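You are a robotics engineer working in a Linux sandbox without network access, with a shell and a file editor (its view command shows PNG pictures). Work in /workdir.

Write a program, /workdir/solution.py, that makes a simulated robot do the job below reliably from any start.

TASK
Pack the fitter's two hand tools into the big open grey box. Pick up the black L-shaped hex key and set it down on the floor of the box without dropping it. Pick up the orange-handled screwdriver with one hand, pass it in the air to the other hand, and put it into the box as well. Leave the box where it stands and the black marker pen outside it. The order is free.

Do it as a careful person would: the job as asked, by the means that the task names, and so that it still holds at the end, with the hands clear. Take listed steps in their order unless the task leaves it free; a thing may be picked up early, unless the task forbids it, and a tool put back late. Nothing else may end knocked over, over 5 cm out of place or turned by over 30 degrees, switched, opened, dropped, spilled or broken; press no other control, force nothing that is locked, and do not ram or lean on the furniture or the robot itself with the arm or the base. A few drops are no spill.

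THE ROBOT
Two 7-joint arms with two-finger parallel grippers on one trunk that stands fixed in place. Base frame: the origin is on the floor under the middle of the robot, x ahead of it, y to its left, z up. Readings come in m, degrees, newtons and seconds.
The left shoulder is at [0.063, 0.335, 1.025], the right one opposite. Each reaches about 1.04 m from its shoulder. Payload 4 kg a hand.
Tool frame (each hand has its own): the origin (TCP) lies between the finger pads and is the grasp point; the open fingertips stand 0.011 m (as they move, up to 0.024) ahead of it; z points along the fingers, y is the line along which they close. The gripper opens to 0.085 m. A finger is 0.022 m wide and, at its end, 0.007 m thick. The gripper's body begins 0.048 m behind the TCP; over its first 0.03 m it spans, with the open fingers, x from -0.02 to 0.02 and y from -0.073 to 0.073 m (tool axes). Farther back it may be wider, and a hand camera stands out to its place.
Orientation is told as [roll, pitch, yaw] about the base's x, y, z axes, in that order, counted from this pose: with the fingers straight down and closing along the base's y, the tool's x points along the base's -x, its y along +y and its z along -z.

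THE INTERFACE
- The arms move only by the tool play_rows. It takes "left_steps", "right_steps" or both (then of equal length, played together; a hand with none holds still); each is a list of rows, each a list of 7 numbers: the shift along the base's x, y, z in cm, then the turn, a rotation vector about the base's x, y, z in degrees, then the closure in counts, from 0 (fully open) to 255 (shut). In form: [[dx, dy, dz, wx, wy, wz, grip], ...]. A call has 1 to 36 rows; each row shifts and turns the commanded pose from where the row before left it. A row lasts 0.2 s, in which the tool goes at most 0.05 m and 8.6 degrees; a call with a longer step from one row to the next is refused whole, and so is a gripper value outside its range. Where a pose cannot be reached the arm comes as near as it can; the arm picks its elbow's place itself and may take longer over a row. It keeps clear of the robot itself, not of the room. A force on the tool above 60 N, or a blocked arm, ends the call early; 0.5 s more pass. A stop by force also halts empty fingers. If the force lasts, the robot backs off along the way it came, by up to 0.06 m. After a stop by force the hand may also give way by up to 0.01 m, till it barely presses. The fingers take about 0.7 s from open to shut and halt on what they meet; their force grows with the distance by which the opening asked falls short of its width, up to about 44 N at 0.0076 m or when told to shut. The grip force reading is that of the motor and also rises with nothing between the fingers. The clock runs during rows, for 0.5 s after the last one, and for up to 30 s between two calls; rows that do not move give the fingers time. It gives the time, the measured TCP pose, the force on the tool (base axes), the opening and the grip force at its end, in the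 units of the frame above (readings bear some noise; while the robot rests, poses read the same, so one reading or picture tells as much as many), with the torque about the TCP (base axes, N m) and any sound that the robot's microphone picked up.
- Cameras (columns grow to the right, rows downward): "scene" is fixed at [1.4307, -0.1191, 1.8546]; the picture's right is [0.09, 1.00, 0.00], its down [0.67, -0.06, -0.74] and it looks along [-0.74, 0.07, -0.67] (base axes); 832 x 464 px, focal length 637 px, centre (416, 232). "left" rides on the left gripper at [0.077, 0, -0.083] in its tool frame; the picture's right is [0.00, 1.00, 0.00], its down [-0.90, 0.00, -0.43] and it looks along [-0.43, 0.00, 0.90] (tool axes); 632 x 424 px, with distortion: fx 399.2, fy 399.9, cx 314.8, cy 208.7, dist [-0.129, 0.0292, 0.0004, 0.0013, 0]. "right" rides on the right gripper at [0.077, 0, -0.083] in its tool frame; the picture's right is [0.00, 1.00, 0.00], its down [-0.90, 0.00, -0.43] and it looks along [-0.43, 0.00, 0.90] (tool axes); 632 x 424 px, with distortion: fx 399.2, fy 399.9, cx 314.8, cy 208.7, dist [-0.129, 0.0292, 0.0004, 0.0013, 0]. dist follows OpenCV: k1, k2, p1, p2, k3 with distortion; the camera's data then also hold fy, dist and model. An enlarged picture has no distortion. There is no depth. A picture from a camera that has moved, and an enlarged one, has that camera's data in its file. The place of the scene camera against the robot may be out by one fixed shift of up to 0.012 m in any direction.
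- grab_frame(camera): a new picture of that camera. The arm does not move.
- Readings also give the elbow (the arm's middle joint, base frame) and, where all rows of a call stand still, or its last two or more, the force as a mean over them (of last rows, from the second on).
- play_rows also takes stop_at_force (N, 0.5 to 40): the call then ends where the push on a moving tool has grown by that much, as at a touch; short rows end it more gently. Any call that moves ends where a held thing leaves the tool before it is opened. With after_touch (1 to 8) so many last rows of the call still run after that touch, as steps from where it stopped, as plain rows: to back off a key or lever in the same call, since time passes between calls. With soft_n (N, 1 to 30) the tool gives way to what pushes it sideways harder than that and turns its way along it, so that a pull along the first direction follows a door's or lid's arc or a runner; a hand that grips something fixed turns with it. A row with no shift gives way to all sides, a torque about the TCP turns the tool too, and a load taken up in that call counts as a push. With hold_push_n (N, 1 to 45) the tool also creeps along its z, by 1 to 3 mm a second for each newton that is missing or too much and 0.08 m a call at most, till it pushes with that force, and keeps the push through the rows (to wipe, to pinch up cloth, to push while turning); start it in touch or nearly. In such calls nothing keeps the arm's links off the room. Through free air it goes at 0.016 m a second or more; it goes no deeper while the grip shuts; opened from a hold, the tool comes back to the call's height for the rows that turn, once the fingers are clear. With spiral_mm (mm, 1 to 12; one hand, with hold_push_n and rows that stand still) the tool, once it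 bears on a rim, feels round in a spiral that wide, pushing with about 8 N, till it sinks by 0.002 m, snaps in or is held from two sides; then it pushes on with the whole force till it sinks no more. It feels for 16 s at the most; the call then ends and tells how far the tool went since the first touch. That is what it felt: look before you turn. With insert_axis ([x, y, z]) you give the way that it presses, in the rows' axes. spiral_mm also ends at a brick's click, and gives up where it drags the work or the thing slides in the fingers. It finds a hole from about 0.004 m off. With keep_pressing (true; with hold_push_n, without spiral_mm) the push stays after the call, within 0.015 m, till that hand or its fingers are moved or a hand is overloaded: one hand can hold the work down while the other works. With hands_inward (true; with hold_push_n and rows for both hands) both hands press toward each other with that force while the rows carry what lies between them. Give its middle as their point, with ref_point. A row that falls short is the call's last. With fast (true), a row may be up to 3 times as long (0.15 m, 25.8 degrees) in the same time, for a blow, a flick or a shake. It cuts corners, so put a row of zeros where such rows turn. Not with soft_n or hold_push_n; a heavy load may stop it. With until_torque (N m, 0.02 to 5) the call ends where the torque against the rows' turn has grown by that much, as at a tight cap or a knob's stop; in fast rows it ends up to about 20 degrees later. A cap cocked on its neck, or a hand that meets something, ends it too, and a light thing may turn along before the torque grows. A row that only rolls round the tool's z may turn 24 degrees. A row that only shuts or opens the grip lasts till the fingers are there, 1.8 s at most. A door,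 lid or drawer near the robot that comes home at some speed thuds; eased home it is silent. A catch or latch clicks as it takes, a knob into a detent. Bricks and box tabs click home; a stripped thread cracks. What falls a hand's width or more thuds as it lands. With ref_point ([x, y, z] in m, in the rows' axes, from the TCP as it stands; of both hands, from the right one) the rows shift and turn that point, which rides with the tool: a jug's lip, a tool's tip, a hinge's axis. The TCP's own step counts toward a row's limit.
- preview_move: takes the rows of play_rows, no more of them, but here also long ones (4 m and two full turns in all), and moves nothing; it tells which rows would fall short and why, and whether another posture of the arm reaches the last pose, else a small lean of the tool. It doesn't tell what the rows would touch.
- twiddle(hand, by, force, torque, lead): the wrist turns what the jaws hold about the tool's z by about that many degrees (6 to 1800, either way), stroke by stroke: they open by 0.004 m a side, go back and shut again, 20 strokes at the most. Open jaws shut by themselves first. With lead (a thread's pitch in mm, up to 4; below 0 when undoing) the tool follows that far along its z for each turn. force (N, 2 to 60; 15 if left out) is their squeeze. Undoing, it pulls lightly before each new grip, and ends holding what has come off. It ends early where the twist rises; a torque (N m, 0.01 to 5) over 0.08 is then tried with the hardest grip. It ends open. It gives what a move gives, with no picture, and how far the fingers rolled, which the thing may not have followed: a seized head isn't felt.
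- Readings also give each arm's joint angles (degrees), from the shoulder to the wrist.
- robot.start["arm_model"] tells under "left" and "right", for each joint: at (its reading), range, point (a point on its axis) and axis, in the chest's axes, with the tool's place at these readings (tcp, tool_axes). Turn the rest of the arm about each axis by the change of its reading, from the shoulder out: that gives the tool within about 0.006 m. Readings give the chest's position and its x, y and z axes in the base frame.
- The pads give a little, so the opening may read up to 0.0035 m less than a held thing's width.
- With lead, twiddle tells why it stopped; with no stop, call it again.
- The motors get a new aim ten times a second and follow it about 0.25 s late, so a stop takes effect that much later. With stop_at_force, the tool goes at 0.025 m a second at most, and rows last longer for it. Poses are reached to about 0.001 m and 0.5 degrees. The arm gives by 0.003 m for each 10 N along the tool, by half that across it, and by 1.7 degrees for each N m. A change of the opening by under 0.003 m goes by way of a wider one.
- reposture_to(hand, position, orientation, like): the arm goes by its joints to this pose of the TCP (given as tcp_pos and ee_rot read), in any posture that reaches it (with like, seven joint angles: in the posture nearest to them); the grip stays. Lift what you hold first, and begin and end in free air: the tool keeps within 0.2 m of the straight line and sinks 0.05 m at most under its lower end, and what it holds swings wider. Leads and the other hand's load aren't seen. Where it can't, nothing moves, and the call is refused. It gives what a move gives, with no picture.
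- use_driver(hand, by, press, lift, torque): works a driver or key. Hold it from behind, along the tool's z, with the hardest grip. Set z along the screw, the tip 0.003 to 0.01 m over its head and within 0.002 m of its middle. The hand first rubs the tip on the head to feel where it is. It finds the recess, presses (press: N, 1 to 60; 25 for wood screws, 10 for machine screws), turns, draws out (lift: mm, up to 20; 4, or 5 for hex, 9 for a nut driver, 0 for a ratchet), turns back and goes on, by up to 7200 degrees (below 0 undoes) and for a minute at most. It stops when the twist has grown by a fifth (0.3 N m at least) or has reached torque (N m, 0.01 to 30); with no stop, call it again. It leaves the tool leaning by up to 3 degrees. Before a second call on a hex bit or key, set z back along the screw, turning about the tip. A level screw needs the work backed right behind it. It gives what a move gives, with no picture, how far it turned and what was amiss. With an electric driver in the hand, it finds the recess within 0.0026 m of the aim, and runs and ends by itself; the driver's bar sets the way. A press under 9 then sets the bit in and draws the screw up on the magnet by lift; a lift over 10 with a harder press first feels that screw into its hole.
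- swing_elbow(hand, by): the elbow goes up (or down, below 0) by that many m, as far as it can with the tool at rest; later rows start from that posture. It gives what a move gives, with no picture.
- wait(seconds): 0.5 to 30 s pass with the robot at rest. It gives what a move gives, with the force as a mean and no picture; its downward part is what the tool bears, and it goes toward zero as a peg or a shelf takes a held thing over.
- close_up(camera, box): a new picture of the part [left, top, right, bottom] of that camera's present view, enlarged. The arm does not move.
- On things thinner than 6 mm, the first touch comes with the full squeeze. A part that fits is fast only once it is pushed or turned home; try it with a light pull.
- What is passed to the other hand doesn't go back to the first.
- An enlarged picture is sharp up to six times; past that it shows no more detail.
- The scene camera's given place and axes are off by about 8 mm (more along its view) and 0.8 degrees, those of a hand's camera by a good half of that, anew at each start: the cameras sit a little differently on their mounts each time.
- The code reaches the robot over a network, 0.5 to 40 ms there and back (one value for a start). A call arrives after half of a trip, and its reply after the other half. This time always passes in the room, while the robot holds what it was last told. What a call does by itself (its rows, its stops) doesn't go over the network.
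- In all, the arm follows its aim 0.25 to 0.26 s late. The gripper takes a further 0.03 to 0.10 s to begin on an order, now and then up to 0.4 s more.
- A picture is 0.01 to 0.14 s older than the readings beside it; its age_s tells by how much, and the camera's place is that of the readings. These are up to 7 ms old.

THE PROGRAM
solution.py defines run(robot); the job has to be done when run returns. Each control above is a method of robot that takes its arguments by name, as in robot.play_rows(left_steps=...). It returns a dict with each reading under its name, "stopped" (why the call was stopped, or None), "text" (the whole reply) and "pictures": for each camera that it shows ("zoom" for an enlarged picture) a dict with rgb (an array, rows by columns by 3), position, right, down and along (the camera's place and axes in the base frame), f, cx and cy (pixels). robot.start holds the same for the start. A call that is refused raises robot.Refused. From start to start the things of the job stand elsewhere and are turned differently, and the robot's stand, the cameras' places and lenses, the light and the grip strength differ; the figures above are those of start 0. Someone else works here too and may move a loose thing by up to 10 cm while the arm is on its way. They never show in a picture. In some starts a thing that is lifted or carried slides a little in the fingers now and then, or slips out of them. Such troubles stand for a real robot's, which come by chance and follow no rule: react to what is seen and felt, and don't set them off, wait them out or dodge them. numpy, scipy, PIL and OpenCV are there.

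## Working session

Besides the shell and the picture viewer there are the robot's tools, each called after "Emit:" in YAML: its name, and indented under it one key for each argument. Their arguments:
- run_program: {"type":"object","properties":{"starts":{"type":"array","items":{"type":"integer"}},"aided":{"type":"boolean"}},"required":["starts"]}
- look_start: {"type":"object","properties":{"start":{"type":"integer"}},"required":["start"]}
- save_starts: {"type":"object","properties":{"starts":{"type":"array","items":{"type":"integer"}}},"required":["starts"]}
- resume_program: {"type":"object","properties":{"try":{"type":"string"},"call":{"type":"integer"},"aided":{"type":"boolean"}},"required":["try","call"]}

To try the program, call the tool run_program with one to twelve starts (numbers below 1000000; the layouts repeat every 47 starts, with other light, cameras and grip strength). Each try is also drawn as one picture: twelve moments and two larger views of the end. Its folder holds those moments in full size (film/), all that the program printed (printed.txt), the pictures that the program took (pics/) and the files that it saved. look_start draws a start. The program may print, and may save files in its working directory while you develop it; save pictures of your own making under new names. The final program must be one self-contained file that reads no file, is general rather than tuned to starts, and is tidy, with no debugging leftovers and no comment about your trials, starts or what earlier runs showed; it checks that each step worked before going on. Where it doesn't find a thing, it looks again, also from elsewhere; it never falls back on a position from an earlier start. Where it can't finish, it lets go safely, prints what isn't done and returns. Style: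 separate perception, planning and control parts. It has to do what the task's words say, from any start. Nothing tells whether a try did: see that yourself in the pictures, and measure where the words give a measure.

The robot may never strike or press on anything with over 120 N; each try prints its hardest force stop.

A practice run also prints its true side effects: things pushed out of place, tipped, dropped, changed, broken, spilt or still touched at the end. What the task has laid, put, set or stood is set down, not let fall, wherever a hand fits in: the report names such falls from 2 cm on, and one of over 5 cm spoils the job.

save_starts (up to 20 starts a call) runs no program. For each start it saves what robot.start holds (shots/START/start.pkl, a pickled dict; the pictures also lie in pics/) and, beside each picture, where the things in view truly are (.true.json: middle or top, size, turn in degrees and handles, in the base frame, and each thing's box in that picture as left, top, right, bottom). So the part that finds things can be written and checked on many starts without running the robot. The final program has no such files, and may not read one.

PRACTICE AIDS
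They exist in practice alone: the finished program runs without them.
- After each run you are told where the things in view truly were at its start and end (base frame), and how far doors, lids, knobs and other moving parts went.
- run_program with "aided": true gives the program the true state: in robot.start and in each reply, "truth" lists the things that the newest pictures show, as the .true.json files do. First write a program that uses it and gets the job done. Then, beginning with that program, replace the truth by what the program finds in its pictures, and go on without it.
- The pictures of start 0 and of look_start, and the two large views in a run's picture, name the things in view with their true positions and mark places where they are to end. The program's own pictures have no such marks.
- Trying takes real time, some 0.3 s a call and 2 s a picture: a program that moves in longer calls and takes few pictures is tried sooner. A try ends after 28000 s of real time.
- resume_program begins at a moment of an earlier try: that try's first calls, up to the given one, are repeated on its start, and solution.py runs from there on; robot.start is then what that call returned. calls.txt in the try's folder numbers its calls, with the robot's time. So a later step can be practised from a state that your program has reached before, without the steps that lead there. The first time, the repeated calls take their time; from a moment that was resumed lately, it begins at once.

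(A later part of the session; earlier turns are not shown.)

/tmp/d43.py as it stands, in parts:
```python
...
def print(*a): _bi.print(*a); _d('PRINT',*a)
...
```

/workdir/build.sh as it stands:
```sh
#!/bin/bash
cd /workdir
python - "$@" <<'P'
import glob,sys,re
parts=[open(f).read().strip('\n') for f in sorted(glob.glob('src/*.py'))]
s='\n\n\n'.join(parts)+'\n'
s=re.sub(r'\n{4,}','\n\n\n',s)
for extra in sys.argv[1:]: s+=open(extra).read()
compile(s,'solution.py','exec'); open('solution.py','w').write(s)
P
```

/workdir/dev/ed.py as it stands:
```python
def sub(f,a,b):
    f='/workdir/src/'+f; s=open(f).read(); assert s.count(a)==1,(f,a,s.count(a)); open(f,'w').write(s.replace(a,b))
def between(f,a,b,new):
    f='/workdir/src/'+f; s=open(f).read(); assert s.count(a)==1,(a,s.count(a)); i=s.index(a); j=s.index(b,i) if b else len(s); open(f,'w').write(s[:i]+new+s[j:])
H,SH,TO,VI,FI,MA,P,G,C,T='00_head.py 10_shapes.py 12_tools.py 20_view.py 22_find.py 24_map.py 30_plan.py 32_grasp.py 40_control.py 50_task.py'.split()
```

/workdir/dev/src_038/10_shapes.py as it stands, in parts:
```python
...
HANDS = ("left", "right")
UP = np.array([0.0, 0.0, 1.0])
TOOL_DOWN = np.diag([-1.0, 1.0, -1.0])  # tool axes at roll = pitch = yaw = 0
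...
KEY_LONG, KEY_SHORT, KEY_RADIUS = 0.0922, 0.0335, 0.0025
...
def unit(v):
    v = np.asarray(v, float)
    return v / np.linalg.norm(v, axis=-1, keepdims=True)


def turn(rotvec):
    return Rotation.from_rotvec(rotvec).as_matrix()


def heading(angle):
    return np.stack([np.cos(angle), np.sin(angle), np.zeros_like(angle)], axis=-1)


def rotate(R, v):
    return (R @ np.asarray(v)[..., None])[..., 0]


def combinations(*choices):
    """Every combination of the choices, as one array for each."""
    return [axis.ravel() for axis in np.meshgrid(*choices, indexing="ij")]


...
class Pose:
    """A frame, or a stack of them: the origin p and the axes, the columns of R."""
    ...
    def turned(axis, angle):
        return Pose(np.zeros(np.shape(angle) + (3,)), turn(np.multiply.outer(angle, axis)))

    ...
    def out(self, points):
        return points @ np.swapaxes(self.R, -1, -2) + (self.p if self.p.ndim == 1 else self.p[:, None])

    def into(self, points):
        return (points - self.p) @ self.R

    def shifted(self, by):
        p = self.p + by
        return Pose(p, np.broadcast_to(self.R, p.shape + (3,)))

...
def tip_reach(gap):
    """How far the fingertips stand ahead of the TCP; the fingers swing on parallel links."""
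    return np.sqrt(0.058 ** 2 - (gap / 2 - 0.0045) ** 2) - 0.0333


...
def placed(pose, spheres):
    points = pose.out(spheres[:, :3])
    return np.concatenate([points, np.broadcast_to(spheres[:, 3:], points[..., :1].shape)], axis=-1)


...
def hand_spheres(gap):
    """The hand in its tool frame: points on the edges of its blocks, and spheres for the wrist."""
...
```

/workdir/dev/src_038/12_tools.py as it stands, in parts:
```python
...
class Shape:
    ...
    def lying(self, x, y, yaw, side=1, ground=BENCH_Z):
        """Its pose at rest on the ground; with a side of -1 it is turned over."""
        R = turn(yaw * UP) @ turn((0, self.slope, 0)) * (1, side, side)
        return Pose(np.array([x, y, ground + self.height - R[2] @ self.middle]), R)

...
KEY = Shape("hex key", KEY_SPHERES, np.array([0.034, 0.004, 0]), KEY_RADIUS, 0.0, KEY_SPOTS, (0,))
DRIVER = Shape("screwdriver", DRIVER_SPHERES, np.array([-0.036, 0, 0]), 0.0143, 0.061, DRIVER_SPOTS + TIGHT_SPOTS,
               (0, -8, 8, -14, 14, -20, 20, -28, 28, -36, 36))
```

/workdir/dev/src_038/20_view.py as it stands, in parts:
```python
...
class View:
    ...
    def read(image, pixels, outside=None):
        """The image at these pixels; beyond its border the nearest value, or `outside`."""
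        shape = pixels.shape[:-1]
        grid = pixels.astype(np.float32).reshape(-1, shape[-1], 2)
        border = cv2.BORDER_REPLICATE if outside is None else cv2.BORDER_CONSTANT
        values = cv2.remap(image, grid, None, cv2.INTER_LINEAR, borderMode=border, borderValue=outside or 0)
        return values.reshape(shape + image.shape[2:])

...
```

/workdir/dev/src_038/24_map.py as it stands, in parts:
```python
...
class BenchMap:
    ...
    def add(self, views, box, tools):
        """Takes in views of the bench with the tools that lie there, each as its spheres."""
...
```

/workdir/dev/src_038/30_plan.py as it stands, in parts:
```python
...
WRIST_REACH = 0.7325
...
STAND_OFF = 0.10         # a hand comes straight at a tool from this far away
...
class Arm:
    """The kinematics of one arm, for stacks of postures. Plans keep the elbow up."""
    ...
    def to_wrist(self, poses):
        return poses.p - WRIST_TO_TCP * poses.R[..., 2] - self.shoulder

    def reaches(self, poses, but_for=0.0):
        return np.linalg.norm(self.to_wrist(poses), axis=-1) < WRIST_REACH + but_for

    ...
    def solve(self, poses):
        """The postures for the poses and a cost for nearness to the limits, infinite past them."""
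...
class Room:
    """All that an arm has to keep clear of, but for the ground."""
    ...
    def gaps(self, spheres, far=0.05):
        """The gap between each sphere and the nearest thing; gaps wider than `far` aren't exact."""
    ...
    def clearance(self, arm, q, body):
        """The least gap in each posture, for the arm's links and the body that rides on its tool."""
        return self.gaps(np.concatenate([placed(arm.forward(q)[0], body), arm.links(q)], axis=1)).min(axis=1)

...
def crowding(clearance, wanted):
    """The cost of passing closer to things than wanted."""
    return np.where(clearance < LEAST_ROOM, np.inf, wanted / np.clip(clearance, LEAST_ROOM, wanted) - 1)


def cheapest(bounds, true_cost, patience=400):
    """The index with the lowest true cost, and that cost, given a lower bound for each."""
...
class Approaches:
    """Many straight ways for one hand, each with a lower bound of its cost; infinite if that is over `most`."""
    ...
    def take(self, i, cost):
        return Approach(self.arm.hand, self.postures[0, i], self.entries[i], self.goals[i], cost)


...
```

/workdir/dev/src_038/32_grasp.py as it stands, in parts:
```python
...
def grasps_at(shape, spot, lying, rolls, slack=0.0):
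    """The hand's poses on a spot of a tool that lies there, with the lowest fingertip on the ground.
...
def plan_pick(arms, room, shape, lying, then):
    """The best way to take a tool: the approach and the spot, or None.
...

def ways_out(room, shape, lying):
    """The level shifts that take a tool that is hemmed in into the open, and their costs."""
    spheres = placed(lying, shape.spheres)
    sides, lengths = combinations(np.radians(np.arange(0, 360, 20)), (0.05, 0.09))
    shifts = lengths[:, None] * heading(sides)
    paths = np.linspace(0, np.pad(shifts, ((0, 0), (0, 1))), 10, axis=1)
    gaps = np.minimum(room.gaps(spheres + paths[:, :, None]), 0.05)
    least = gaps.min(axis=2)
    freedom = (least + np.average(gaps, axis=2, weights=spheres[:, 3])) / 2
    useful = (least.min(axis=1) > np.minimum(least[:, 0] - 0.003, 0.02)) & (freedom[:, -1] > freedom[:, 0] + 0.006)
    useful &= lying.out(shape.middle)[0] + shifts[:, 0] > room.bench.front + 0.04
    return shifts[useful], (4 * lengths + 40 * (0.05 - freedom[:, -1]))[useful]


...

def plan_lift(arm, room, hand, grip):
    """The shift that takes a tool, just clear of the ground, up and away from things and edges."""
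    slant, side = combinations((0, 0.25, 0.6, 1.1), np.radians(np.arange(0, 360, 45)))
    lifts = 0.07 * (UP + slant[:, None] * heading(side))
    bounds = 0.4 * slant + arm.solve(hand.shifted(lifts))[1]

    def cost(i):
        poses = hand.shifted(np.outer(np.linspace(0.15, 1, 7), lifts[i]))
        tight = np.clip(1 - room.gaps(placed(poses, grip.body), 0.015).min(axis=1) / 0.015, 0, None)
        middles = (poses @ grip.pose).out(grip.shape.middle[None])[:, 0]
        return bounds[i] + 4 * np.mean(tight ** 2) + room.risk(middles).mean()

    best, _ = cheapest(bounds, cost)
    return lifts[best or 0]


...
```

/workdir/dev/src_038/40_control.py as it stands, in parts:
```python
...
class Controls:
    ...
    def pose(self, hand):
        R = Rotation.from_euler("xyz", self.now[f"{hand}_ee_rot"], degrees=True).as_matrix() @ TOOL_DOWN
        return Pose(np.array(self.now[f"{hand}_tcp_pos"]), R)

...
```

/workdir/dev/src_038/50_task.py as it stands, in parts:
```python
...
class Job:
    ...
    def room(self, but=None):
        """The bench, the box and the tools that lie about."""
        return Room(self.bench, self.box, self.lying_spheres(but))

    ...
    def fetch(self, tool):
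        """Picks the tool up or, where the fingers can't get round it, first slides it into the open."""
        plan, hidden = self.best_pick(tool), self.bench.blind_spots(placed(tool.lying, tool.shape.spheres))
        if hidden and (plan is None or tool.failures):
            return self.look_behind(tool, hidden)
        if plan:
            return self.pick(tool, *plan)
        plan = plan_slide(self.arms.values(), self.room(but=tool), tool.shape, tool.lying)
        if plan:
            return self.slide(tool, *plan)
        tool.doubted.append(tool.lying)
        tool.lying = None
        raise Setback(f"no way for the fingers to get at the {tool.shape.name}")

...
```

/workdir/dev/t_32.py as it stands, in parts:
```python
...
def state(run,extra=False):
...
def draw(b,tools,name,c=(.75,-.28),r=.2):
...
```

Emit:
run_program:
  starts: [41,42,43,44,45,46]

```text
start 41: the program ran to its end; ended at 287 s after 109 calls; force stops 0; side effects: none; picture: runs/040_start41/film.png
truly, at the start (base frame, m): hex key middle [0.824, 0.012, 0.802], turned 28.0 degrees; grey tote middle [0.972, 0.266, 0.89], turned 5.0 degrees; cross screwdriver middle [0.686, -0.253, 0.815], turned 102.0 degrees
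truly, at the end (base frame, m): hex key middle [0.971, 0.256, 0.806], turned 91.0 degrees; grey tote middle [0.972, 0.266, 0.89], turned 5.0 degrees; cross screwdriver middle [0.979, 0.278, 0.816], turned 42.0 degrees
truly, parts that move: amber charger hood turns from 0 (shut) to 80 (open) degrees: -0 at the start, -0 to -0 on the way, -0 at the end; red tester probe slides from 0 (shut) to 13 (open) mm: 0 at the start, 0 to 0 on the way, 0 at the end; orange charge button slides from 0 (shut) to 3 (open) mm: -0 at the start, -0 to -0 on the way, -0 at the end; green test button slides from 0 (shut) to 3 (open) mm: -0 at the start, -0 to -0 on the way, -0 at the end; red charger probe slides from 0 (shut) to 13 (open) mm: 0 at the start, 0 to 0 on the way, 0 at the end; black charge dial turns from 0 (shut) to 90 (open) degrees: 0 at the start, 0 to 0 on the way, 0 at the end; tester contact pin slides from 0 (shut) to 4 (open) mm: -0 at the start, -0 to -0 on the way, -0 at the end; charger contact pin slides from 0 (shut) to 4 (open) mm: -0 at the start, -0 to -0 on the way, -0 at the end
The hex key is packed.
The screwdriver is packed.

start 42: the program ran to its end; ended at 366 s after 164 calls; force stops 0; side effects: none; picture: runs/040_start42/film.png
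truly, at the start (base frame, m): hex key middle [0.894, -0.115, 0.802], turned 148.0 degrees; grey tote middle [0.74, 0.158, 0.89], turned 173.0 degrees; cross screwdriver middle [0.586, -0.192, 0.815], turned 65.0 degrees
truly, at the end (base frame, m): hex key middle [0.894, -0.115, 0.802], turned 148.0 degrees; grey tote middle [0.74, 0.158, 0.89], turned 173.0 degrees; cross screwdriver middle [0.751, 0.173, 0.816], turned -18.0 degrees
truly, parts that move: orange charge button slides from 0 (shut) to 3 (open) mm: -0 at the start, -0 to -0 on the way, -0 at the end; red charger probe slides from 0 (shut) to 13 (open) mm: 0 at the start, 0 to 0 on the way, 0 at the end; amber charger hood turns from 0 (shut) to 80 (open) degrees: -0 at the start, -0 to -0 on the way, -0 at the end; red tester probe slides from 0 (shut) to 13 (open) mm: 0 at the start, 0 to 0 on the way, 0 at the end; black charge dial turns from 0 (shut) to 90 (open) degrees: 0 at the start, 0 to 0 on the way, 0 at the end; tester contact pin slides from 0 (shut) to 4 (open) mm: -0 at the start, -0 to -0 on the way, -0 at the end; charger contact pin slides from 0 (shut) to 4 (open) mm: -0 at the start, -0 to -0 on the way, -0 at the end; green test button slides from 0 (shut) to 3 (open) mm: -0 at the start, -0 to -0 on the way, -0 at the end
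Setback: no way for the fingers to get at the hex key.
Setback: no way for the fingers to get at the hex key.
Setback: no way for the fingers to get at the hex key.
Setback: no way for the fingers to get at the hex key.
Setback: no way for the fingers to get at the hex key.
Setback: no way for the fingers to get at the hex key.
Setback: no way for the fingers to get at the hex key.
Setback: no way for the fingers to get at the hex key.
Setback: no way for the fingers to get at the hex key.
Setback: no way for the fingers to get at the hex key.
Setback: no way for the fingers to get at the hex key.
Setback: no way for the fingers to get at the hex key.
Not done: the hex key isn't packed.
The screwdriver is packed.

start 43: the program ran to its end; ended at 205 s after 82 calls; force stops 0; side effects: none; picture: runs/040_start43/film.png
truly, at the start (base frame, m): hex key middle [0.629, -0.066, 0.802], turned -70.0 degrees; grey tote middle [0.7, 0.181, 0.89], turned 0.0 degrees; cross screwdriver middle [0.501, -0.083, 0.815], turned 62.0 degrees
truly, at the end (base frame, m): hex key middle [0.687, 0.187, 0.806], turned 28.0 degrees; grey tote middle [0.7, 0.181, 0.89], turned 0.0 degrees; cross screwdriver middle [0.601, 0.177, 0.816], turned -123.0 degrees; tester contact pin middle [0.722, -0.412, 0.854], slid to -0.0 (shut 0.0, open 0.004)
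truly, parts that move: red tester probe slides from 0 (shut) to 13 (open) mm: 0 at the start, 0 to 0 on the way, 0 at the end; amber charger hood turns from 0 (shut) to 80 (open) degrees: -0 at the start, -0 to -0 on the way, -0 at the end; red charger probe slides from 0 (shut) to 13 (open) mm: 0 at the start, 0 to 0 on the way, 0 at the end; orange charge button slides from 0 (shut) to 3 (open) mm: -0 at the start, -0 to -0 on the way, -0 at the end; tester contact pin slides from 0 (shut) to 4 (open) mm: -0 at the start, -0 to -0 on the way, -0 at the end; black charge dial turns from 0 (shut) to 90 (open) degrees: 0 at the start, 0 to 0 on the way, 0 at the end; green test button slides from 0 (shut) to 3 (open) mm: -0 at the start, -0 to -0 on the way, -0 at the end; charger contact pin slides from 0 (shut) to 4 (open) mm: -0 at the start, -0 to -0 on the way, -0 at the end
The hex key is packed.
The screwdriver is packed.

start 44: the program ran to its end; ended at 191 s after 82 calls; force stops 0; side effects: none; picture: runs/040_start44/film.png
truly, at the start (base frame, m): hex key middle [0.57, -0.207, 0.802], turned 18.0 degrees; grey tote middle [0.706, 0.155, 0.89], turned -149.0 degrees; cross screwdriver middle [0.672, -0.406, 0.815], turned 104.0 degrees
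truly, at the end (base frame, m): hex key middle [0.643, 0.094, 0.806], turned 60.0 degrees; grey tote middle [0.706, 0.155, 0.89], turned -149.0 degrees; cross screwdriver middle [0.728, 0.116, 0.817], turned -116.0 degrees; red tester probe middle [0.772, -0.52, 0.856], slid to 0.0 (shut 0.0, open 0.013)
truly, parts that move: orange charge button slides from 0 (shut) to 3 (open) mm: -0 at the start, -0 to -0 on the way, -0 at the end; red tester probe slides from 0 (shut) to 13 (open) mm: 0 at the start, 0 to 0 on the way, 0 at the end; amber charger hood turns from 0 (shut) to 80 (open) degrees: -0 at the start, -0 to -0 on the way, -0 at the end; red charger probe slides from 0 (shut) to 13 (open) mm: 0 at the start, 0 to 0 on the way, 0 at the end; black charge dial turns from 0 (shut) to 90 (open) degrees: 0 at the start, 0 to 0 on the way, 0 at the end; tester contact pin slides from 0 (shut) to 4 (open) mm: -0 at the start, -0 to -0 on the way, -0 at the end; green test button slides from 0 (shut) to 3 (open) mm: -0 at the start, -0 to -0 on the way, -0 at the end; charger contact pin slides from 0 (shut) to 4 (open) mm: -0 at the start, -0 to -0 on the way, -0 at the end
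The hex key is packed.
The screwdriver is packed.

start 45: the program ran to its end; ended at 340 s after 142 calls; force stops 0; side effects: none; picture: runs/040_start45/film.png
truly, at the start (base frame, m): hex key middle [0.638, -0.048, 0.802], turned -70.0 degrees; grey tote middle [0.728, 0.21, 0.89], turned 172.0 degrees; cross screwdriver middle [0.577, -0.152, 0.815], turned -179.0 degrees
truly, at the end (base frame, m): hex key middle [0.716, 0.225, 0.806], turned 150.0 degrees; grey tote middle [0.728, 0.21, 0.89], turned 172.0 degrees; cross screwdriver middle [0.753, 0.139, 0.816], turned -34.0 degrees; red tester probe middle [0.772, -0.52, 0.856], slid to 0.0 (shut 0.0, open 0.013)
truly, parts that move: red tester probe slides from 0 (shut) to 13 (open) mm: 0 at the start, 0 to 0 on the way, 0 at the end; amber charger hood turns from 0 (shut) to 80 (open) degrees: -0 at the start, -0 to -0 on the way, -0 at the end; red charger probe slides from 0 (shut) to 13 (open) mm: 0 at the start, 0 to 0 on the way, 0 at the end; orange charge button slides from 0 (shut) to 3 (open) mm: -0 at the start, -0 to -0 on the way, -0 at the end; black charge dial turns from 0 (shut) to 90 (open) degrees: 0 at the start, 0 to 0 on the way, 0 at the end; green test button slides from 0 (shut) to 3 (open) mm: -0 at the start, -0 to -0 on the way, -0 at the end; tester contact pin slides from 0 (shut) to 4 (open) mm: -0 at the start, -0 to -0 on the way, -0 at the end; charger contact pin slides from 0 (shut) to 4 (open) mm: -0 at the start, -0 to -0 on the way, -0 at the end
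Setback: the hex key slipped out of the left hand.
Setback: the hex key isn't between the fingers.
Setback: the left hand missed the hex key.
The hex key is packed.
The screwdriver is packed.

start 46: the program ran to its end; ended at 233 s after 97 calls; force stops 0; side effects: none; picture: runs/040_start46/film.png
truly, at the start (base frame, m): hex key middle [0.705, -0.333, 0.802], turned -71.0 degrees; grey tote middle [0.71, 0.176, 0.89], turned -134.0 degrees; cross screwdriver middle [0.528, -0.229, 0.815], turned -118.0 degrees
truly, at the end (base frame, m): hex key middle [0.802, 0.223, 0.806], turned 15.0 degrees; grey tote middle [0.71, 0.176, 0.89], turned -134.0 degrees; cross screwdriver middle [0.713, 0.223, 0.819], turned 44.0 degrees; red tester probe middle [0.772, -0.52, 0.856], slid to 0.0 (shut 0.0, open 0.013)
truly, parts that move: amber charger hood turns from 0 (shut) to 80 (open) degrees: -0 at the start, -0 to -0 on the way, -0 at the end; red charger probe slides from 0 (shut) to 13 (open) mm: 0 at the start, 0 to 0 on the way, 0 at the end; orange charge button slides from 0 (shut) to 3 (open) mm: -0 at the start, -0 to -0 on the way, -0 at the end; black charge dial turns from 0 (shut) to 90 (open) degrees: 0 at the start, 0 to 0 on the way, 0 at the end; tester contact pin slides from 0 (shut) to 4 (open) mm: -0 at the start, -0 to -0 on the way, -0 at the end; red tester probe slides from 0 (shut) to 13 (open) mm: 0 at the start, 0 to 0 on the way, 0 at the end; green test button slides from 0 (shut) to 3 (open) mm: -0 at the start, -0 to -0 on the way, -0 at the end; charger contact pin slides from 0 (shut) to 4 (open) mm: -0 at the start, -0 to -0 on the way, -0 at the end
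Setback: the screwdriver isn't between the fingers.
The hex key is packed.
The screwdriver is packed.
```

```bash
cd /workdir; ls runs/039_start37/pics runs/039_start39/pics | grep png | tr '\n' ' '; echo; sed -n 1,3p runs/039_start37/calls.txt | cut -c1-250; grep -n -i "stop" runs/039_start37/calls.txt | cut -c1-200 | head -20
```

```text
000_left.png 000_right.png 000_scene.png 001_scene.png 006_left.png 008_left.png 012_right.png 015_right.png 018_right.png 021_right.png 023_right.png 028_left.png 035_left.png 042_scene.png 051_left.png 054_left.png 058_right.png 065_right.png 068_right.png 070_right.png 072_right.png 079_right.png 089_right.png 090_left.png 104_scene.png 112_left.png 113_scene.png 115_left.png 000_left.png 000_right.png 000_scene.png 001_scene.png 006_left.png 008_left.png 012_right.png 015_right.png 017_right.png 021_right.png 023_right.png 028_left.png 035_left.png 042_scene.png 051_left.png 055_right.png 064_right.png 067_right.png 070_right.png 077_right.png 087_right.png 088_left.png 101_scene.png 110_left.png 111_scene.png 113_left.png 
1 0.2 s grab_frame
2 6.3 s play_rows
3 12.7 s play_rows
```

```bash
cd /workdir; ls runs/040_start42/pics | grep png | tr '\n' ' '; python - <<'E'
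import cv2,numpy as np,glob
f=sorted(glob.glob('/workdir/runs/040_start42/pics/*_right.png'))
s=cv2.imread('/workdir/runs/040_start42/pics/000_scene.png')
ims=[cv2.imread(x) for x in f]
import json
for x in f[:14]: print(x.split('/')[-1],np.round(json.load(open(x[:-4]+'.json'))['position'],3))
cv2.imwrite('/tmp/a.png',np.hstack([cv2.resize(s,(760,424)),ims[6]]))
E
```

```text
000_left.png 000_right.png 000_scene.png 001_scene.png 006_left.png 008_left.png 012_right.png 016_right.png 020_right.png 022_right.png 025_right.png 028_right.png 030_right.png 032_right.png 035_right.png 038_right.png 040_right.png 041_scene.png 045_left.png 048_left.png 052_right.png 054_right.png 057_right.png 059_right.png 062_right.png 065_right.png 067_right.png 069_right.png 071_right.png 074_right.png 078_right.png 084_right.png 093_right.png 094_left.png 107_scene.png 115_left.png 120_right.png 122_right.png 123_scene.png 126_left.png 129_left.png 132_right.png 134_right.png 137_right.png 139_right.png 141_right.png 144_right.png 146_right.png 148_right.png 150_right.png 152_right.png 154_right.png 155_scene.png 159_left.png 162_left.png 165_right.png 167_right.png 169_right.png 172_right.png 174_right.png 176_right.png 178_right.png 180_right.png 183_right.png 185_right.png 186_scene.png 187_scene.png 190_left.png 193_left.png 000_right.png [ 0.279 -0.124  1.254]
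012_right.png [ 0.48  -0.1    1.219]
016_right.png [ 0.479 -0.402  1.222]
020_right.png [ 0.721 -0.401  1.219]
022_right.png [ 0.72  -0.12   1.221]
025_right.png [ 0.579 -0.252  1.22 ]
028_right.png [ 0.861 -0.121  1.117]
030_right.png [ 0.845 -0.118  1.12 ]
032_right.png [ 0.899 -0.153  1.117]
035_right.png [ 0.887 -0.12   1.112]
038_right.png [ 0.841 -0.115  1.216]
040_right.png [ 0.842 -0.116  1.218]
052_right.png [ 0.48  -0.101  1.221]
054_right.png [ 0.48  -0.401  1.22 ]
```

View /tmp/a.png

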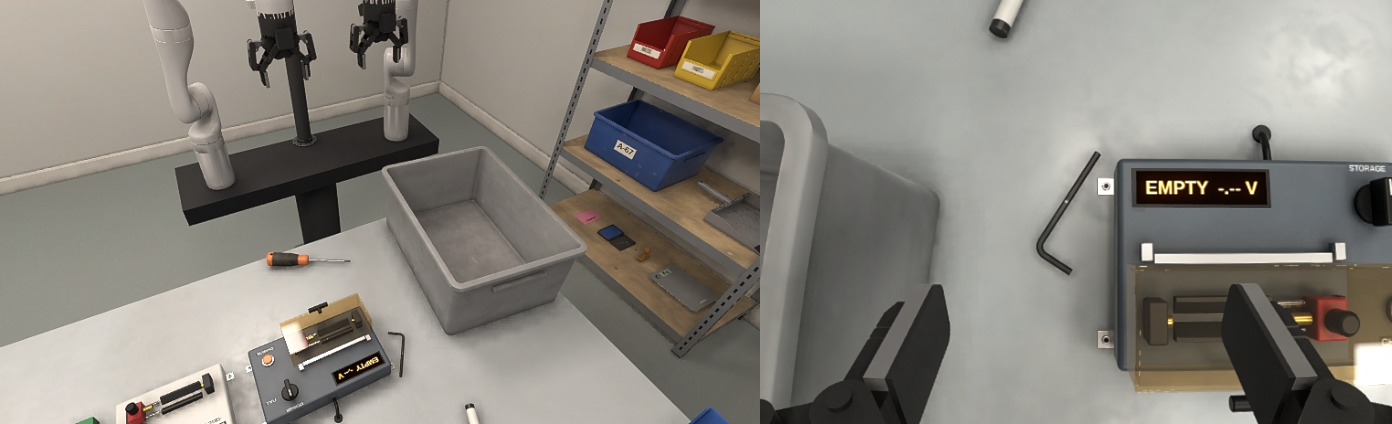

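```bash
cd /workdir; cat dev/debug.py > /tmp/dd.py; echo "MOST_SETBACKS=2" >> /tmp/dd.py; ./build.sh /tmp/dd.py
```

```text
(no output)
```

Emit:
run_program:
  starts: [42,89]
  aided: true

```text
start 42: the program ran to its end; ended at 157 s after 68 calls; force stops 0; side effects: none; picture: runs/041_start42/film.png
truly, at the start (base frame, m): hex key middle [0.894, -0.115, 0.802], turned 148.0 degrees; grey tote middle [0.74, 0.158, 0.89], turned 173.0 degrees; cross screwdriver middle [0.586, -0.192, 0.815], turned 65.0 degrees
truly, at the end (base frame, m): hex key middle [0.894, -0.115, 0.802], turned 148.0 degrees; grey tote middle [0.74, 0.158, 0.89], turned 173.0 degrees; cross screwdriver middle [0.751, 0.172, 0.816], turned -18.0 degrees
truly, parts that move: orange charge button slides from 0 (shut) to 3 (open) mm: -0 at the start, -0 to -0 on the way, -0 at the end; red charger probe slides from 0 (shut) to 13 (open) mm: 0 at the start, 0 to 0 on the way, 0 at the end; amber charger hood turns from 0 (shut) to 80 (open) degrees: -0 at the start, -0 to -0 on the way, -0 at the end; red tester probe slides from 0 (shut) to 13 (open) mm: 0 at the start, 0 to 0 on the way, 0 at the end; black charge dial turns from 0 (shut) to 90 (open) degrees: 0 at the start, 0 to 0 on the way, 0 at the end; tester contact pin slides from 0 (shut) to 4 (open) mm: -0 at the start, -0 to -0 on the way, -0 at the end; charger contact pin slides from 0 (shut) to 4 (open) mm: -0 at the start, -0 to -0 on the way, -0 at the end; green test button slides from 0 (shut) to 3 (open) mm: -0 at the start, -0 to -0 on the way, -0 at the end
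Setback: no way for the fingers to get at the hex key.
Setback: no way for the fingers to get at the hex key.
Not done: the hex key isn't packed.
The screwdriver is packed.

start 89: the program ran to its end; ended at 159 s after 70 calls; force stops 0; side effects: none; picture: runs/041_start89/film.png
truly, at the start (base frame, m): hex key middle [0.894, -0.115, 0.802], turned 148.0 degrees; grey tote middle [0.74, 0.158, 0.89], turned 173.0 degrees; cross screwdriver middle [0.586, -0.192, 0.815], turned 65.0 degrees
truly, at the end (base frame, m): hex key middle [0.894, -0.115, 0.802], turned 148.0 degrees; grey tote middle [0.74, 0.158, 0.89], turned 173.0 degrees; cross screwdriver middle [0.752, 0.166, 0.816], turned -18.0 degrees
truly, parts that move: orange charge button slides from 0 (shut) to 3 (open) mm: -0 at the start, -0 to -0 on the way, -0 at the end; red charger probe slides from 0 (shut) to 13 (open) mm: 0 at the start, 0 to 0 on the way, 0 at the end; amber charger hood turns from 0 (shut) to 80 (open) degrees: -0 at the start, -0 to -0 on the way, -0 at the end; red tester probe slides from 0 (shut) to 13 (open) mm: 0 at the start, 0 to 0 on the way, 0 at the end; black charge dial turns from 0 (shut) to 90 (open) degrees: 0 at the start, 0 to 0 on the way, 0 at the end; green test button slides from 0 (shut) to 3 (open) mm: -0 at the start, -0 to -0 on the way, -0 at the end; tester contact pin slides from 0 (shut) to 4 (open) mm: -0 at the start, -0 to -0 on the way, -0 at the end; charger contact pin slides from 0 (shut) to 4 (open) mm: -0 at the start, -0 to -0 on the way, -0 at the end
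Setback: no way for the fingers to get at the hex key.
Setback: no way for the fingers to get at the hex key.
Not done: the hex key isn't packed.
The screwdriver is packed.
```

```bash
cd /workdir; ./build.sh; cat > dev/t_42.py <<'E'
exec(open('/workdir/dev/t_32.py').read().split("if __name__")[0])
import os
def state2(run):
    f=f'/tmp/{run}.pkl'
    if not os.path.exists(f):
        s,L,V,box,arms,views,D,K,b=state(run)
        pk=[v for n,c,v,st,_ in V if st[:1]==['look_behind']]
        sp=[placed(D.pose,DRIVER.spheres),placed(K.pose,KEY.spheres)]
        b.add(pk,box,sp); pickle.dump(({k:v for k,v in s.items() if k!='pictures'},box,D,K,b),open(f,'wb'))
    s,box,D,K,b=pickle.load(open(f,'rb')); return box,[Arm(s,h) for h in HANDS],D,K,b
if __name__=='__main__':
    box,arms,D,K,b=state2(sys.argv[1]); room=Room(b,box)
    draw(b,[placed(K.pose,KEY.spheres)],'/tmp/map32.png',c=(.82,-.12),r=.2)
    print(K.pose.p,np.degrees(K.pose.yaw),K.pose.R[2,2])
    for spot in KEY.spots:
        hands,costs=grasps_at(KEY,spot,K.pose,(0,))
        g=room.gaps(placed(hands,hand_spheres(spot.opening))).min(axis=1)
        print(spot.point,' '.join('%3.0f/%3.0f'%(1000*a,1000*(WRIST_REACH-np.linalg.norm(arms[1].to_wrist(hands[i])))) for i,a in enumerate(g[:9])))
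    sh,c=ways_out(room,KEY,K.pose); print(np.c_[sh,c])
E
python dev/t_42.py 041_start42
```

```text
[ 0.864 -0.079  0.802] -32.1906891518106 -1.0
(0.036, 0, 0)  -0/-140  -3/-98   1/-184  -6/-57  -2/-228  -6/-27  -2/-264 -21/ -2  -2/-298
(0.024, 0, 0)   2/-132  -6/-90   0/-175  -6/-50  -2/-219  -7/-20  -2/-255 -25/  4  -2/-288
(0.052, 0, 0)   0/-151   0/-108  -2/-195  -6/-67  -2/-240  -7/-35  -2/-276 -15/-10  -2/-310
(0.068, 0, 0)  -2/-162  -2/-118  -2/-206  -2/-76  -2/-252  -6/-44  -2/-288  -8/-18  -2/-323
(0.083, 0, 0)  -2/-172  -2/-128  -2/-217  -2/-85  -2/-263  -6/-53  -2/-300  -2/-26  -2/-335
(0.012, 0, 0)   1/-124  -5/-83   2/-167  -7/-44   1/-210 -10/-14  -3/-246 -30/ 10  -2/-279
(0, 0.021, 0)  -5/-101  -6/-149  -0/-53 -14/-197  -7/ -7 -42/-236 -20/ 28 -44/-273 -34/ 58
(0, 0.027, 0)  -3/-96  -6/-144  -2/-49  -9/-192  -8/ -3 -41/-231 -20/ 32 -45/-268 -34/ 61
(0, 0.013, 0)  -6/-107  -6/-155   1/-59 -20/-204  -3/-13 -43/-243 -19/ 23 -44/-280 -34/ 53
[[ 0.05   0.     0.     0.876]
 [ 0.09   0.     0.     0.842]
 [ 0.047  0.017  0.     0.374]
 [ 0.085  0.031  0.     0.36 ]
 [ 0.038  0.032  0.     0.449]
 [ 0.069  0.058  0.     1.111]
 [ 0.025  0.043  0.     0.721]
 [ 0.009  0.049  0.     0.851]
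 [-0.009  0.049  0.     0.782]
 [-0.025  0.043  0.     0.551]
 [-0.038  0.032  0.     0.562]
 [-0.069  0.058  0.     0.981]]
```

View /tmp/map32.png

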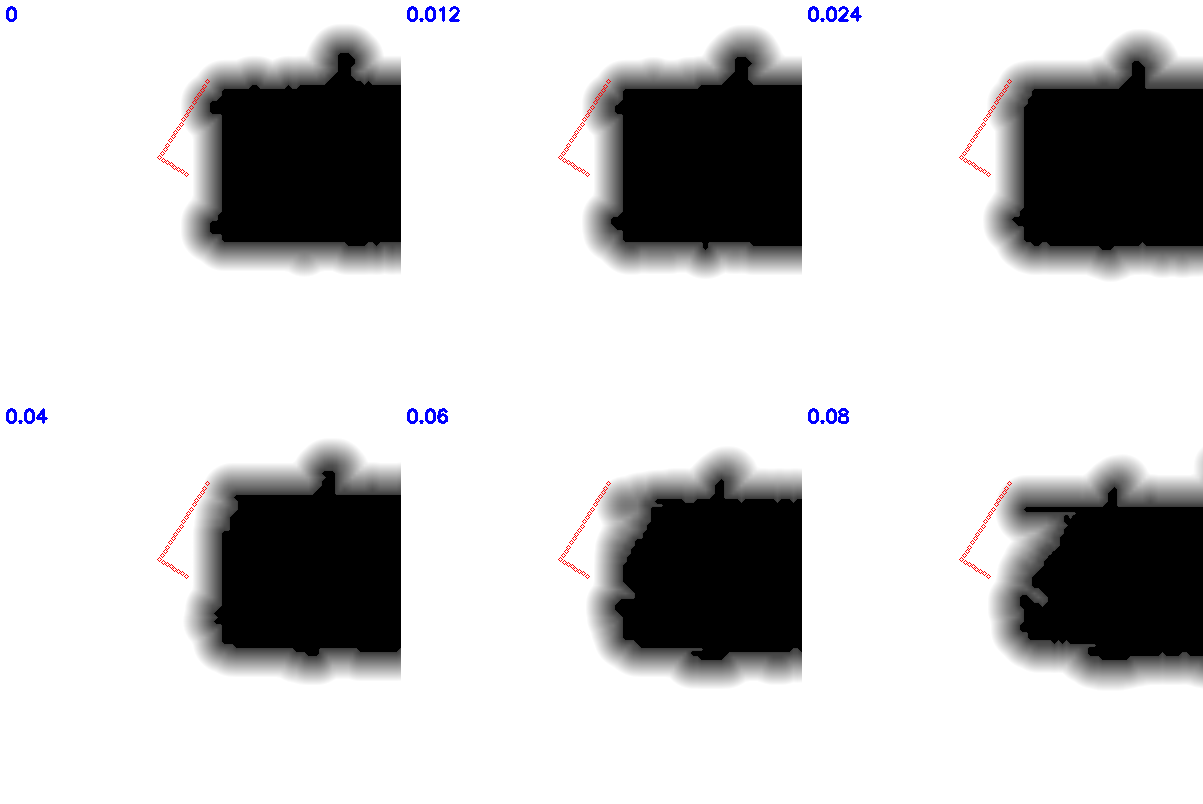

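```bash
cd /workdir; cat > /tmp/e5.py <<'E'
exec(open('/workdir/dev/ed.py').read())
between(G,'def ways_out(','def plan_lift(','''def picking_costs(arms, room, shape, lying, shifts, most):
    """A rough cost, up to `most`, of picking a tool up at one of its best spots after each of the shifts."""
    least = np.full(len(shifts), most)
    for spot, arm in product(shape.spots[:2], arms):
        hands, costs = grasps_at(shape, spot, lying, (0,))
        hold, which = combinations(range(len(costs)), range(len(shifts)))
        hands, body = hands[hold].shifted(shifts[which]), hand_spheres(spot.opening)
        ways = Approaches(arm, room, hands, -STAND_OFF * hands.R[..., 2], costs[hold], body, 0.016, most)
        least = np.minimum(least, ways.bounds.reshape(len(costs), -1).min(axis=0))
    return least


def ways_out(arms, room, shape, lying):
    """The level shifts that take a tool into the open or within reach, best first, and their costs."""
    spheres = placed(lying, shape.spheres)
    sides, lengths = combinations(np.radians(np.arange(0, 360, 10)), (0.05, 0.09, 0.14, 0.2))
    shifts = lengths[:, None] * heading(sides)
    paths = np.linspace(0, np.pad(shifts, ((0, 0), (0, 1))), 16, axis=1)
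    gaps = np.minimum(room.gaps(spheres + paths[:, :, None]), 0.05)
    least = gaps.min(axis=2)
    freedom = (least + np.average(gaps, axis=2, weights=spheres[:, 3])) / 2
    picking = picking_costs(arms, room, shape, lying, shifts, 4.0)
    useful = (picking < 4) | (freedom[:, -1] > freedom[:, 0] + 0.006) & (lengths < 0.1)
    useful &= least.min(axis=1) > np.minimum(least[:, 0] - 0.003, 0.02)
    useful &= lying.out(shape.middle)[0] + shifts[:, 0] > room.bench.front + 0.07
    costs = 8 * lengths + 40 * (0.05 - freedom[:, -1]) + picking
    order = np.flatnonzero(useful)[np.argsort(costs[useful])]
    return shifts[order], costs[order]


def sliding_holds(shape, lying, shifts):
    """Yields the fingers' gap, poses of the hand, the index of the shift that each is for, and their costs.

    The flat key is pressed down with an edge of the shut fingers; the round screwdriver is pinched, if only lightly.
    """
    if shape is KEY:
        tops = lying.out(shape.spheres[::2, :3]) + KEY_RADIUS * UP
        which, top, quarters, lean = combinations(range(len(shifts)), range(len(tops)), range(4), (0.26, 0.5, 0.75))
        ahead = unit(shifts[which])
        upright = Pose.turned(UP, np.arctan2(ahead[:, 1], ahead[:, 0]) + quarters * np.pi / 2).R @ TOOL_DOWN
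        R = turn(lean[:, None] * np.cross(UP, ahead)) @ upright
        edge = np.c_[-np.sign(np.round(R[:, 2, :2], 3)) * (0.011, 0.007), np.full(len(R), tip_reach(0))]
        hands = Pose(tops[top] - rotate(R, edge) - 0.004 * ahead, R)
        off_middle = np.linalg.norm(tops[top] - lying.out(shape.middle), axis=1)
        yield 0, hands, which, lean ** 2 + 15 * off_middle + quarters % 2
    else:
        for spot in shape.spots:
            hands, costs = grasps_at(shape, spot, lying, (*shape.rolls, -43, 43), slack=0.004 + 0.2 * spot.width)
            hold, which = combinations(np.flatnonzero(np.isfinite(costs)), range(len(shifts)))
            yield spot.opening, hands[hold], which, costs[hold]


def plan_slide(arms, room, shape, lying):
    """The best way to slide a tool to where it can be picked up: the approach, the fingers' gap and the shift."""
    all_shifts, all_costs = ways_out(arms, room, shape, lying)
    best, lowest = None, np.inf
    for first in range(0, len(all_shifts), 8):
        shifts, shift_costs = all_shifts[first:first + 8], all_costs[first:first + 8]
        for (gap, hands, which, costs), arm in product(sliding_holds(shape, lying, shifts), arms):
            backs, halves, body = -STAND_OFF * hands.R[..., 2], (costs + shift_costs[which]) / 2, hand_spheres(gap)
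            starts = Approaches(arm, room, hands, backs, halves, body, 0.016, lowest)
            halves = np.where(np.isfinite(starts.bounds), halves, np.inf)
            ends = Approaches(arm, room, hands.shifted(shifts[which]), backs, halves, body, 0.016, lowest)

            def cost(i):
                on_the_way = arm.solve(hands[i].shifted(np.outer(np.linspace(0.1, 0.9, 7), shifts[which[i]])))[0]
                return starts.cost(i) + ends.cost(i) + crowding(room.clearance(arm, on_the_way, body).min(), 0.01)

            index, total = cheapest(starts.bounds + ends.bounds, cost, 150)
            if total < lowest:
                best, lowest = (starts.take(index, total), gap, shifts[which[index]]), total
        if lowest < shift_costs[-1] + 6:
            break
    return best


''')
sub(T,'plan_slide(self.arms.values(),','plan_slide(list(self.arms.values()),')
E
python /tmp/e5.py; cat > /tmp/t.py <<'E'
exec(open('/workdir/dev/t_42.py').read().split("if __name__=='__main__':\n    box")[0])
for run in sys.argv[1:]:
    box,arms,D,K,b=state2(run); room=Room(b,box); t=time.time()
    sh,c=ways_out(arms,room,KEY,K.pose); print(np.c_[np.degrees(np.arctan2(sh[:,1],sh[:,0])),np.linalg.norm(sh,axis=1),c][:12].T,time.time()-t)
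    q=plan_slide(arms,room,KEY,K.pose)
    print(q and ('slide',br(q[0]),'y-tilt %.0f'%np.degrees(np.arcsin(q[0].goal.R[2,1])),q[1],q[2],K.pose.into(q[0].goal.out(np.array([0,0,.025]))),np.degrees(q[0].posture).round()),'%.1fs'%(time.time()-t),flush=True)
E
python /tmp/t.py 041_start42 041_start89
```

```text
[[ 30.     20.     40.    130.     20.    120.    140.     50.     10.    150.    110.     10.   ]
 [  0.05    0.05    0.05    0.05    0.09    0.05    0.05    0.05    0.05    0.05    0.05    0.09 ]
 [  4.491   4.574   4.649   4.666   4.72    4.751   4.762   4.797   4.8     4.88    4.881   4.904]] 0.24547839164733887
None 0.5s
[[ 30.     20.    130.     40.     20.    140.    120.     10.     50.    150.    110.     10.   ]
 [  0.05    0.05    0.05    0.05    0.09    0.05    0.05    0.05    0.05    0.05    0.05    0.09 ]
 [  4.498   4.564   4.654   4.658   4.72    4.747   4.76    4.799   4.807   4.868   4.891   4.927]] 0.13971471786499023
('slide', 'right c10.8 lean 29', 'y-tilt -29', 0, array([-0.047,  0.017,  0.   ]), array([ 0.01 ,  0.029, -0.005]), array([  26.,   59.,    0.,   41.,   23.,   61., -144.])) 0.7s
```

```bash
cd /workdir; cat > /tmp/t2.py <<'E'
exec(open('/workdir/dev/t_42.py').read().split("if __name__=='__main__':\n    box")[0])
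box,arms,D,K,b=state2(sys.argv[1]); room=Room(b,box); shape,lying=KEY,K.pose
spheres = placed(lying, shape.spheres)
sides, lengths = combinations(np.radians(np.arange(140, 200, 10)), (0.05, 0.09, 0.14, 0.2,.25))
shifts = lengths[:, None] * heading(sides)
paths = np.linspace(0, np.pad(shifts, ((0, 0), (0, 1))), 16, axis=1)
gaps = np.minimum(room.gaps(spheres + paths[:, :, None]), 0.05); least = gaps.min(axis=2)
print(least[0,0]); print((1000*least.min(axis=1)).reshape(-1,5).round(0))
print(picking_costs(arms, room, shape, lying, shifts, 20.0).reshape(-1,5))
for sh in shifts:
    l=lying.shifted(sh); p=plan_pick(arms,room,KEY,l,lambda *a:0); print(p and '%.1f/%s'%(p[0].cost,p[1].point[:2]),end=' | ')
print()
for i,sh in enumerate(shifts):
    gap,hands,which,costs=next(sliding_holds(shape,lying,sh[None])); body=hand_spheres(0); arm=arms[1]
    ok=arm.reaches(hands); res=[]
    for j in np.flatnonzero(ok):
        P=hands[j].shifted(np.outer(np.linspace(0,1,9),sh)); g=room.gaps(placed(P,body)).min(axis=1); res.append((g.min(),g[0],j))
    if res: g,g0,j=max(res); print('%3.0f %.2f best %.0f start %.0f top %d q %d lean %d'%(np.degrees(sides[i]),lengths[i],1000*g,1000*g0,j//12,j%12//3,j%3))
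E
python /tmp/t2.py 041_start42
```

```text
0.011306182472860402
[[11. 11. -0. -7. -7.]
 [11. 11. 11. -2. -7.]
 [ 8.  8.  8.  9.  8.]
 [ 4.  4.  4.  5.  5.]
 [ 0.  0.  0.  0.  1.]
 [-5. -5. -5. -5. -5.]]
[[20.    20.    20.    20.     3.453]
 [20.    20.    20.    20.    20.   ]
 [20.    20.    20.    20.    20.   ]
 [20.     0.938  0.316  0.132  0.   ]
 [ 2.849  0.956  0.168  0.018  0.   ]
 [ 1.927  2.087  0.139  0.001  0.   ]]
5.9/(0, 0.027) | 1.8/(0, 0.021) | 5.4/(0, 0.027) | None | 2.6/(0, 0.013) | None | 1.8/(0, 0.021) | 1.8/(0, 0.021) | 7.6/(0, 0.027) | None | None | 1.9/(0, 0.027) | 1.6/(0, 0.027) | 1.8/(0, 0.021) | 1.9/(0, 0.021) | None | 4.6/(0, 0.021) | 1.6/(0, 0.027) | 0.6/(0.036, 0) | 0.3/(0.052, 0) | None | None | 0.2/(0.036, 0) | 0.0/(0.036, 0) | 0.0/(0.036, 0) | None | 4.0/(0.012, 0) | 0.2/(0.036, 0) | 0.0/(0.036, 0) | 0.0/(0.036, 0) | 
140 0.05 best -41 start -20 top 13 q 2 lean 2
140 0.09 best -44 start -23 top 13 q 3 lean 2
140 0.14 best -44 start -23 top 13 q 3 lean 2
140 0.20 best -43 start -20 top 13 q 2 lean 2
140 0.25 best -44 start -26 top 12 q 0 lean 2
150 0.05 best -0 start 10 top 13 q 3 lean 1
150 0.09 best -6 start -2 top 13 q 0 lean 1
150 0.14 best -25 start -2 top 13 q 2 lean 1
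150 0.20 best -43 start -15 top 3 q 1 lean 2
150 0.25 best -43 start -15 top 3 q 1 lean 2
160 0.05 best 11 start 11 top 13 q 3 lean 2
160 0.09 best 6 start 11 top 13 q 3 lean 2
160 0.14 best -2 start -2 top 13 q 0 lean 1
160 0.20 best -3 start -2 top 13 q 0 lean 1
160 0.25 best -14 start -2 top 13 q 2 lean 1
170 0.05 best 4 start 4 top 0 q 2 lean 2
170 0.09 best 4 start 4 top 0 q 2 lean 2
170 0.14 best 4 start 4 top 0 q 2 lean 2
170 0.20 best 3 start 3 top 0 q 0 lean 1
170 0.25 best 2 start 2 top 10 q 2 lean 2
180 0.05 best -1 start -1 top 12 q 1 lean 2
180 0.09 best -1 start -1 top 12 q 1 lean 2
180 0.14 best -1 start -1 top 12 q 1 lean 2
180 0.20 best -1 start -1 top 12 q 1 lean 2
180 0.25 best -1 start -1 top 12 q 1 lean 2
190 0.05 best -2 start 2 top 4 q 1 lean 1
190 0.09 best -2 start 2 top 0 q 2 lean 1
190 0.14 best -2 start 2 top 4 q 1 lean 1
190 0.20 best -2 start 2 top 0 q 0 lean 1
190 0.25 best -2 start 2 top 4 q 1 lean 1
```

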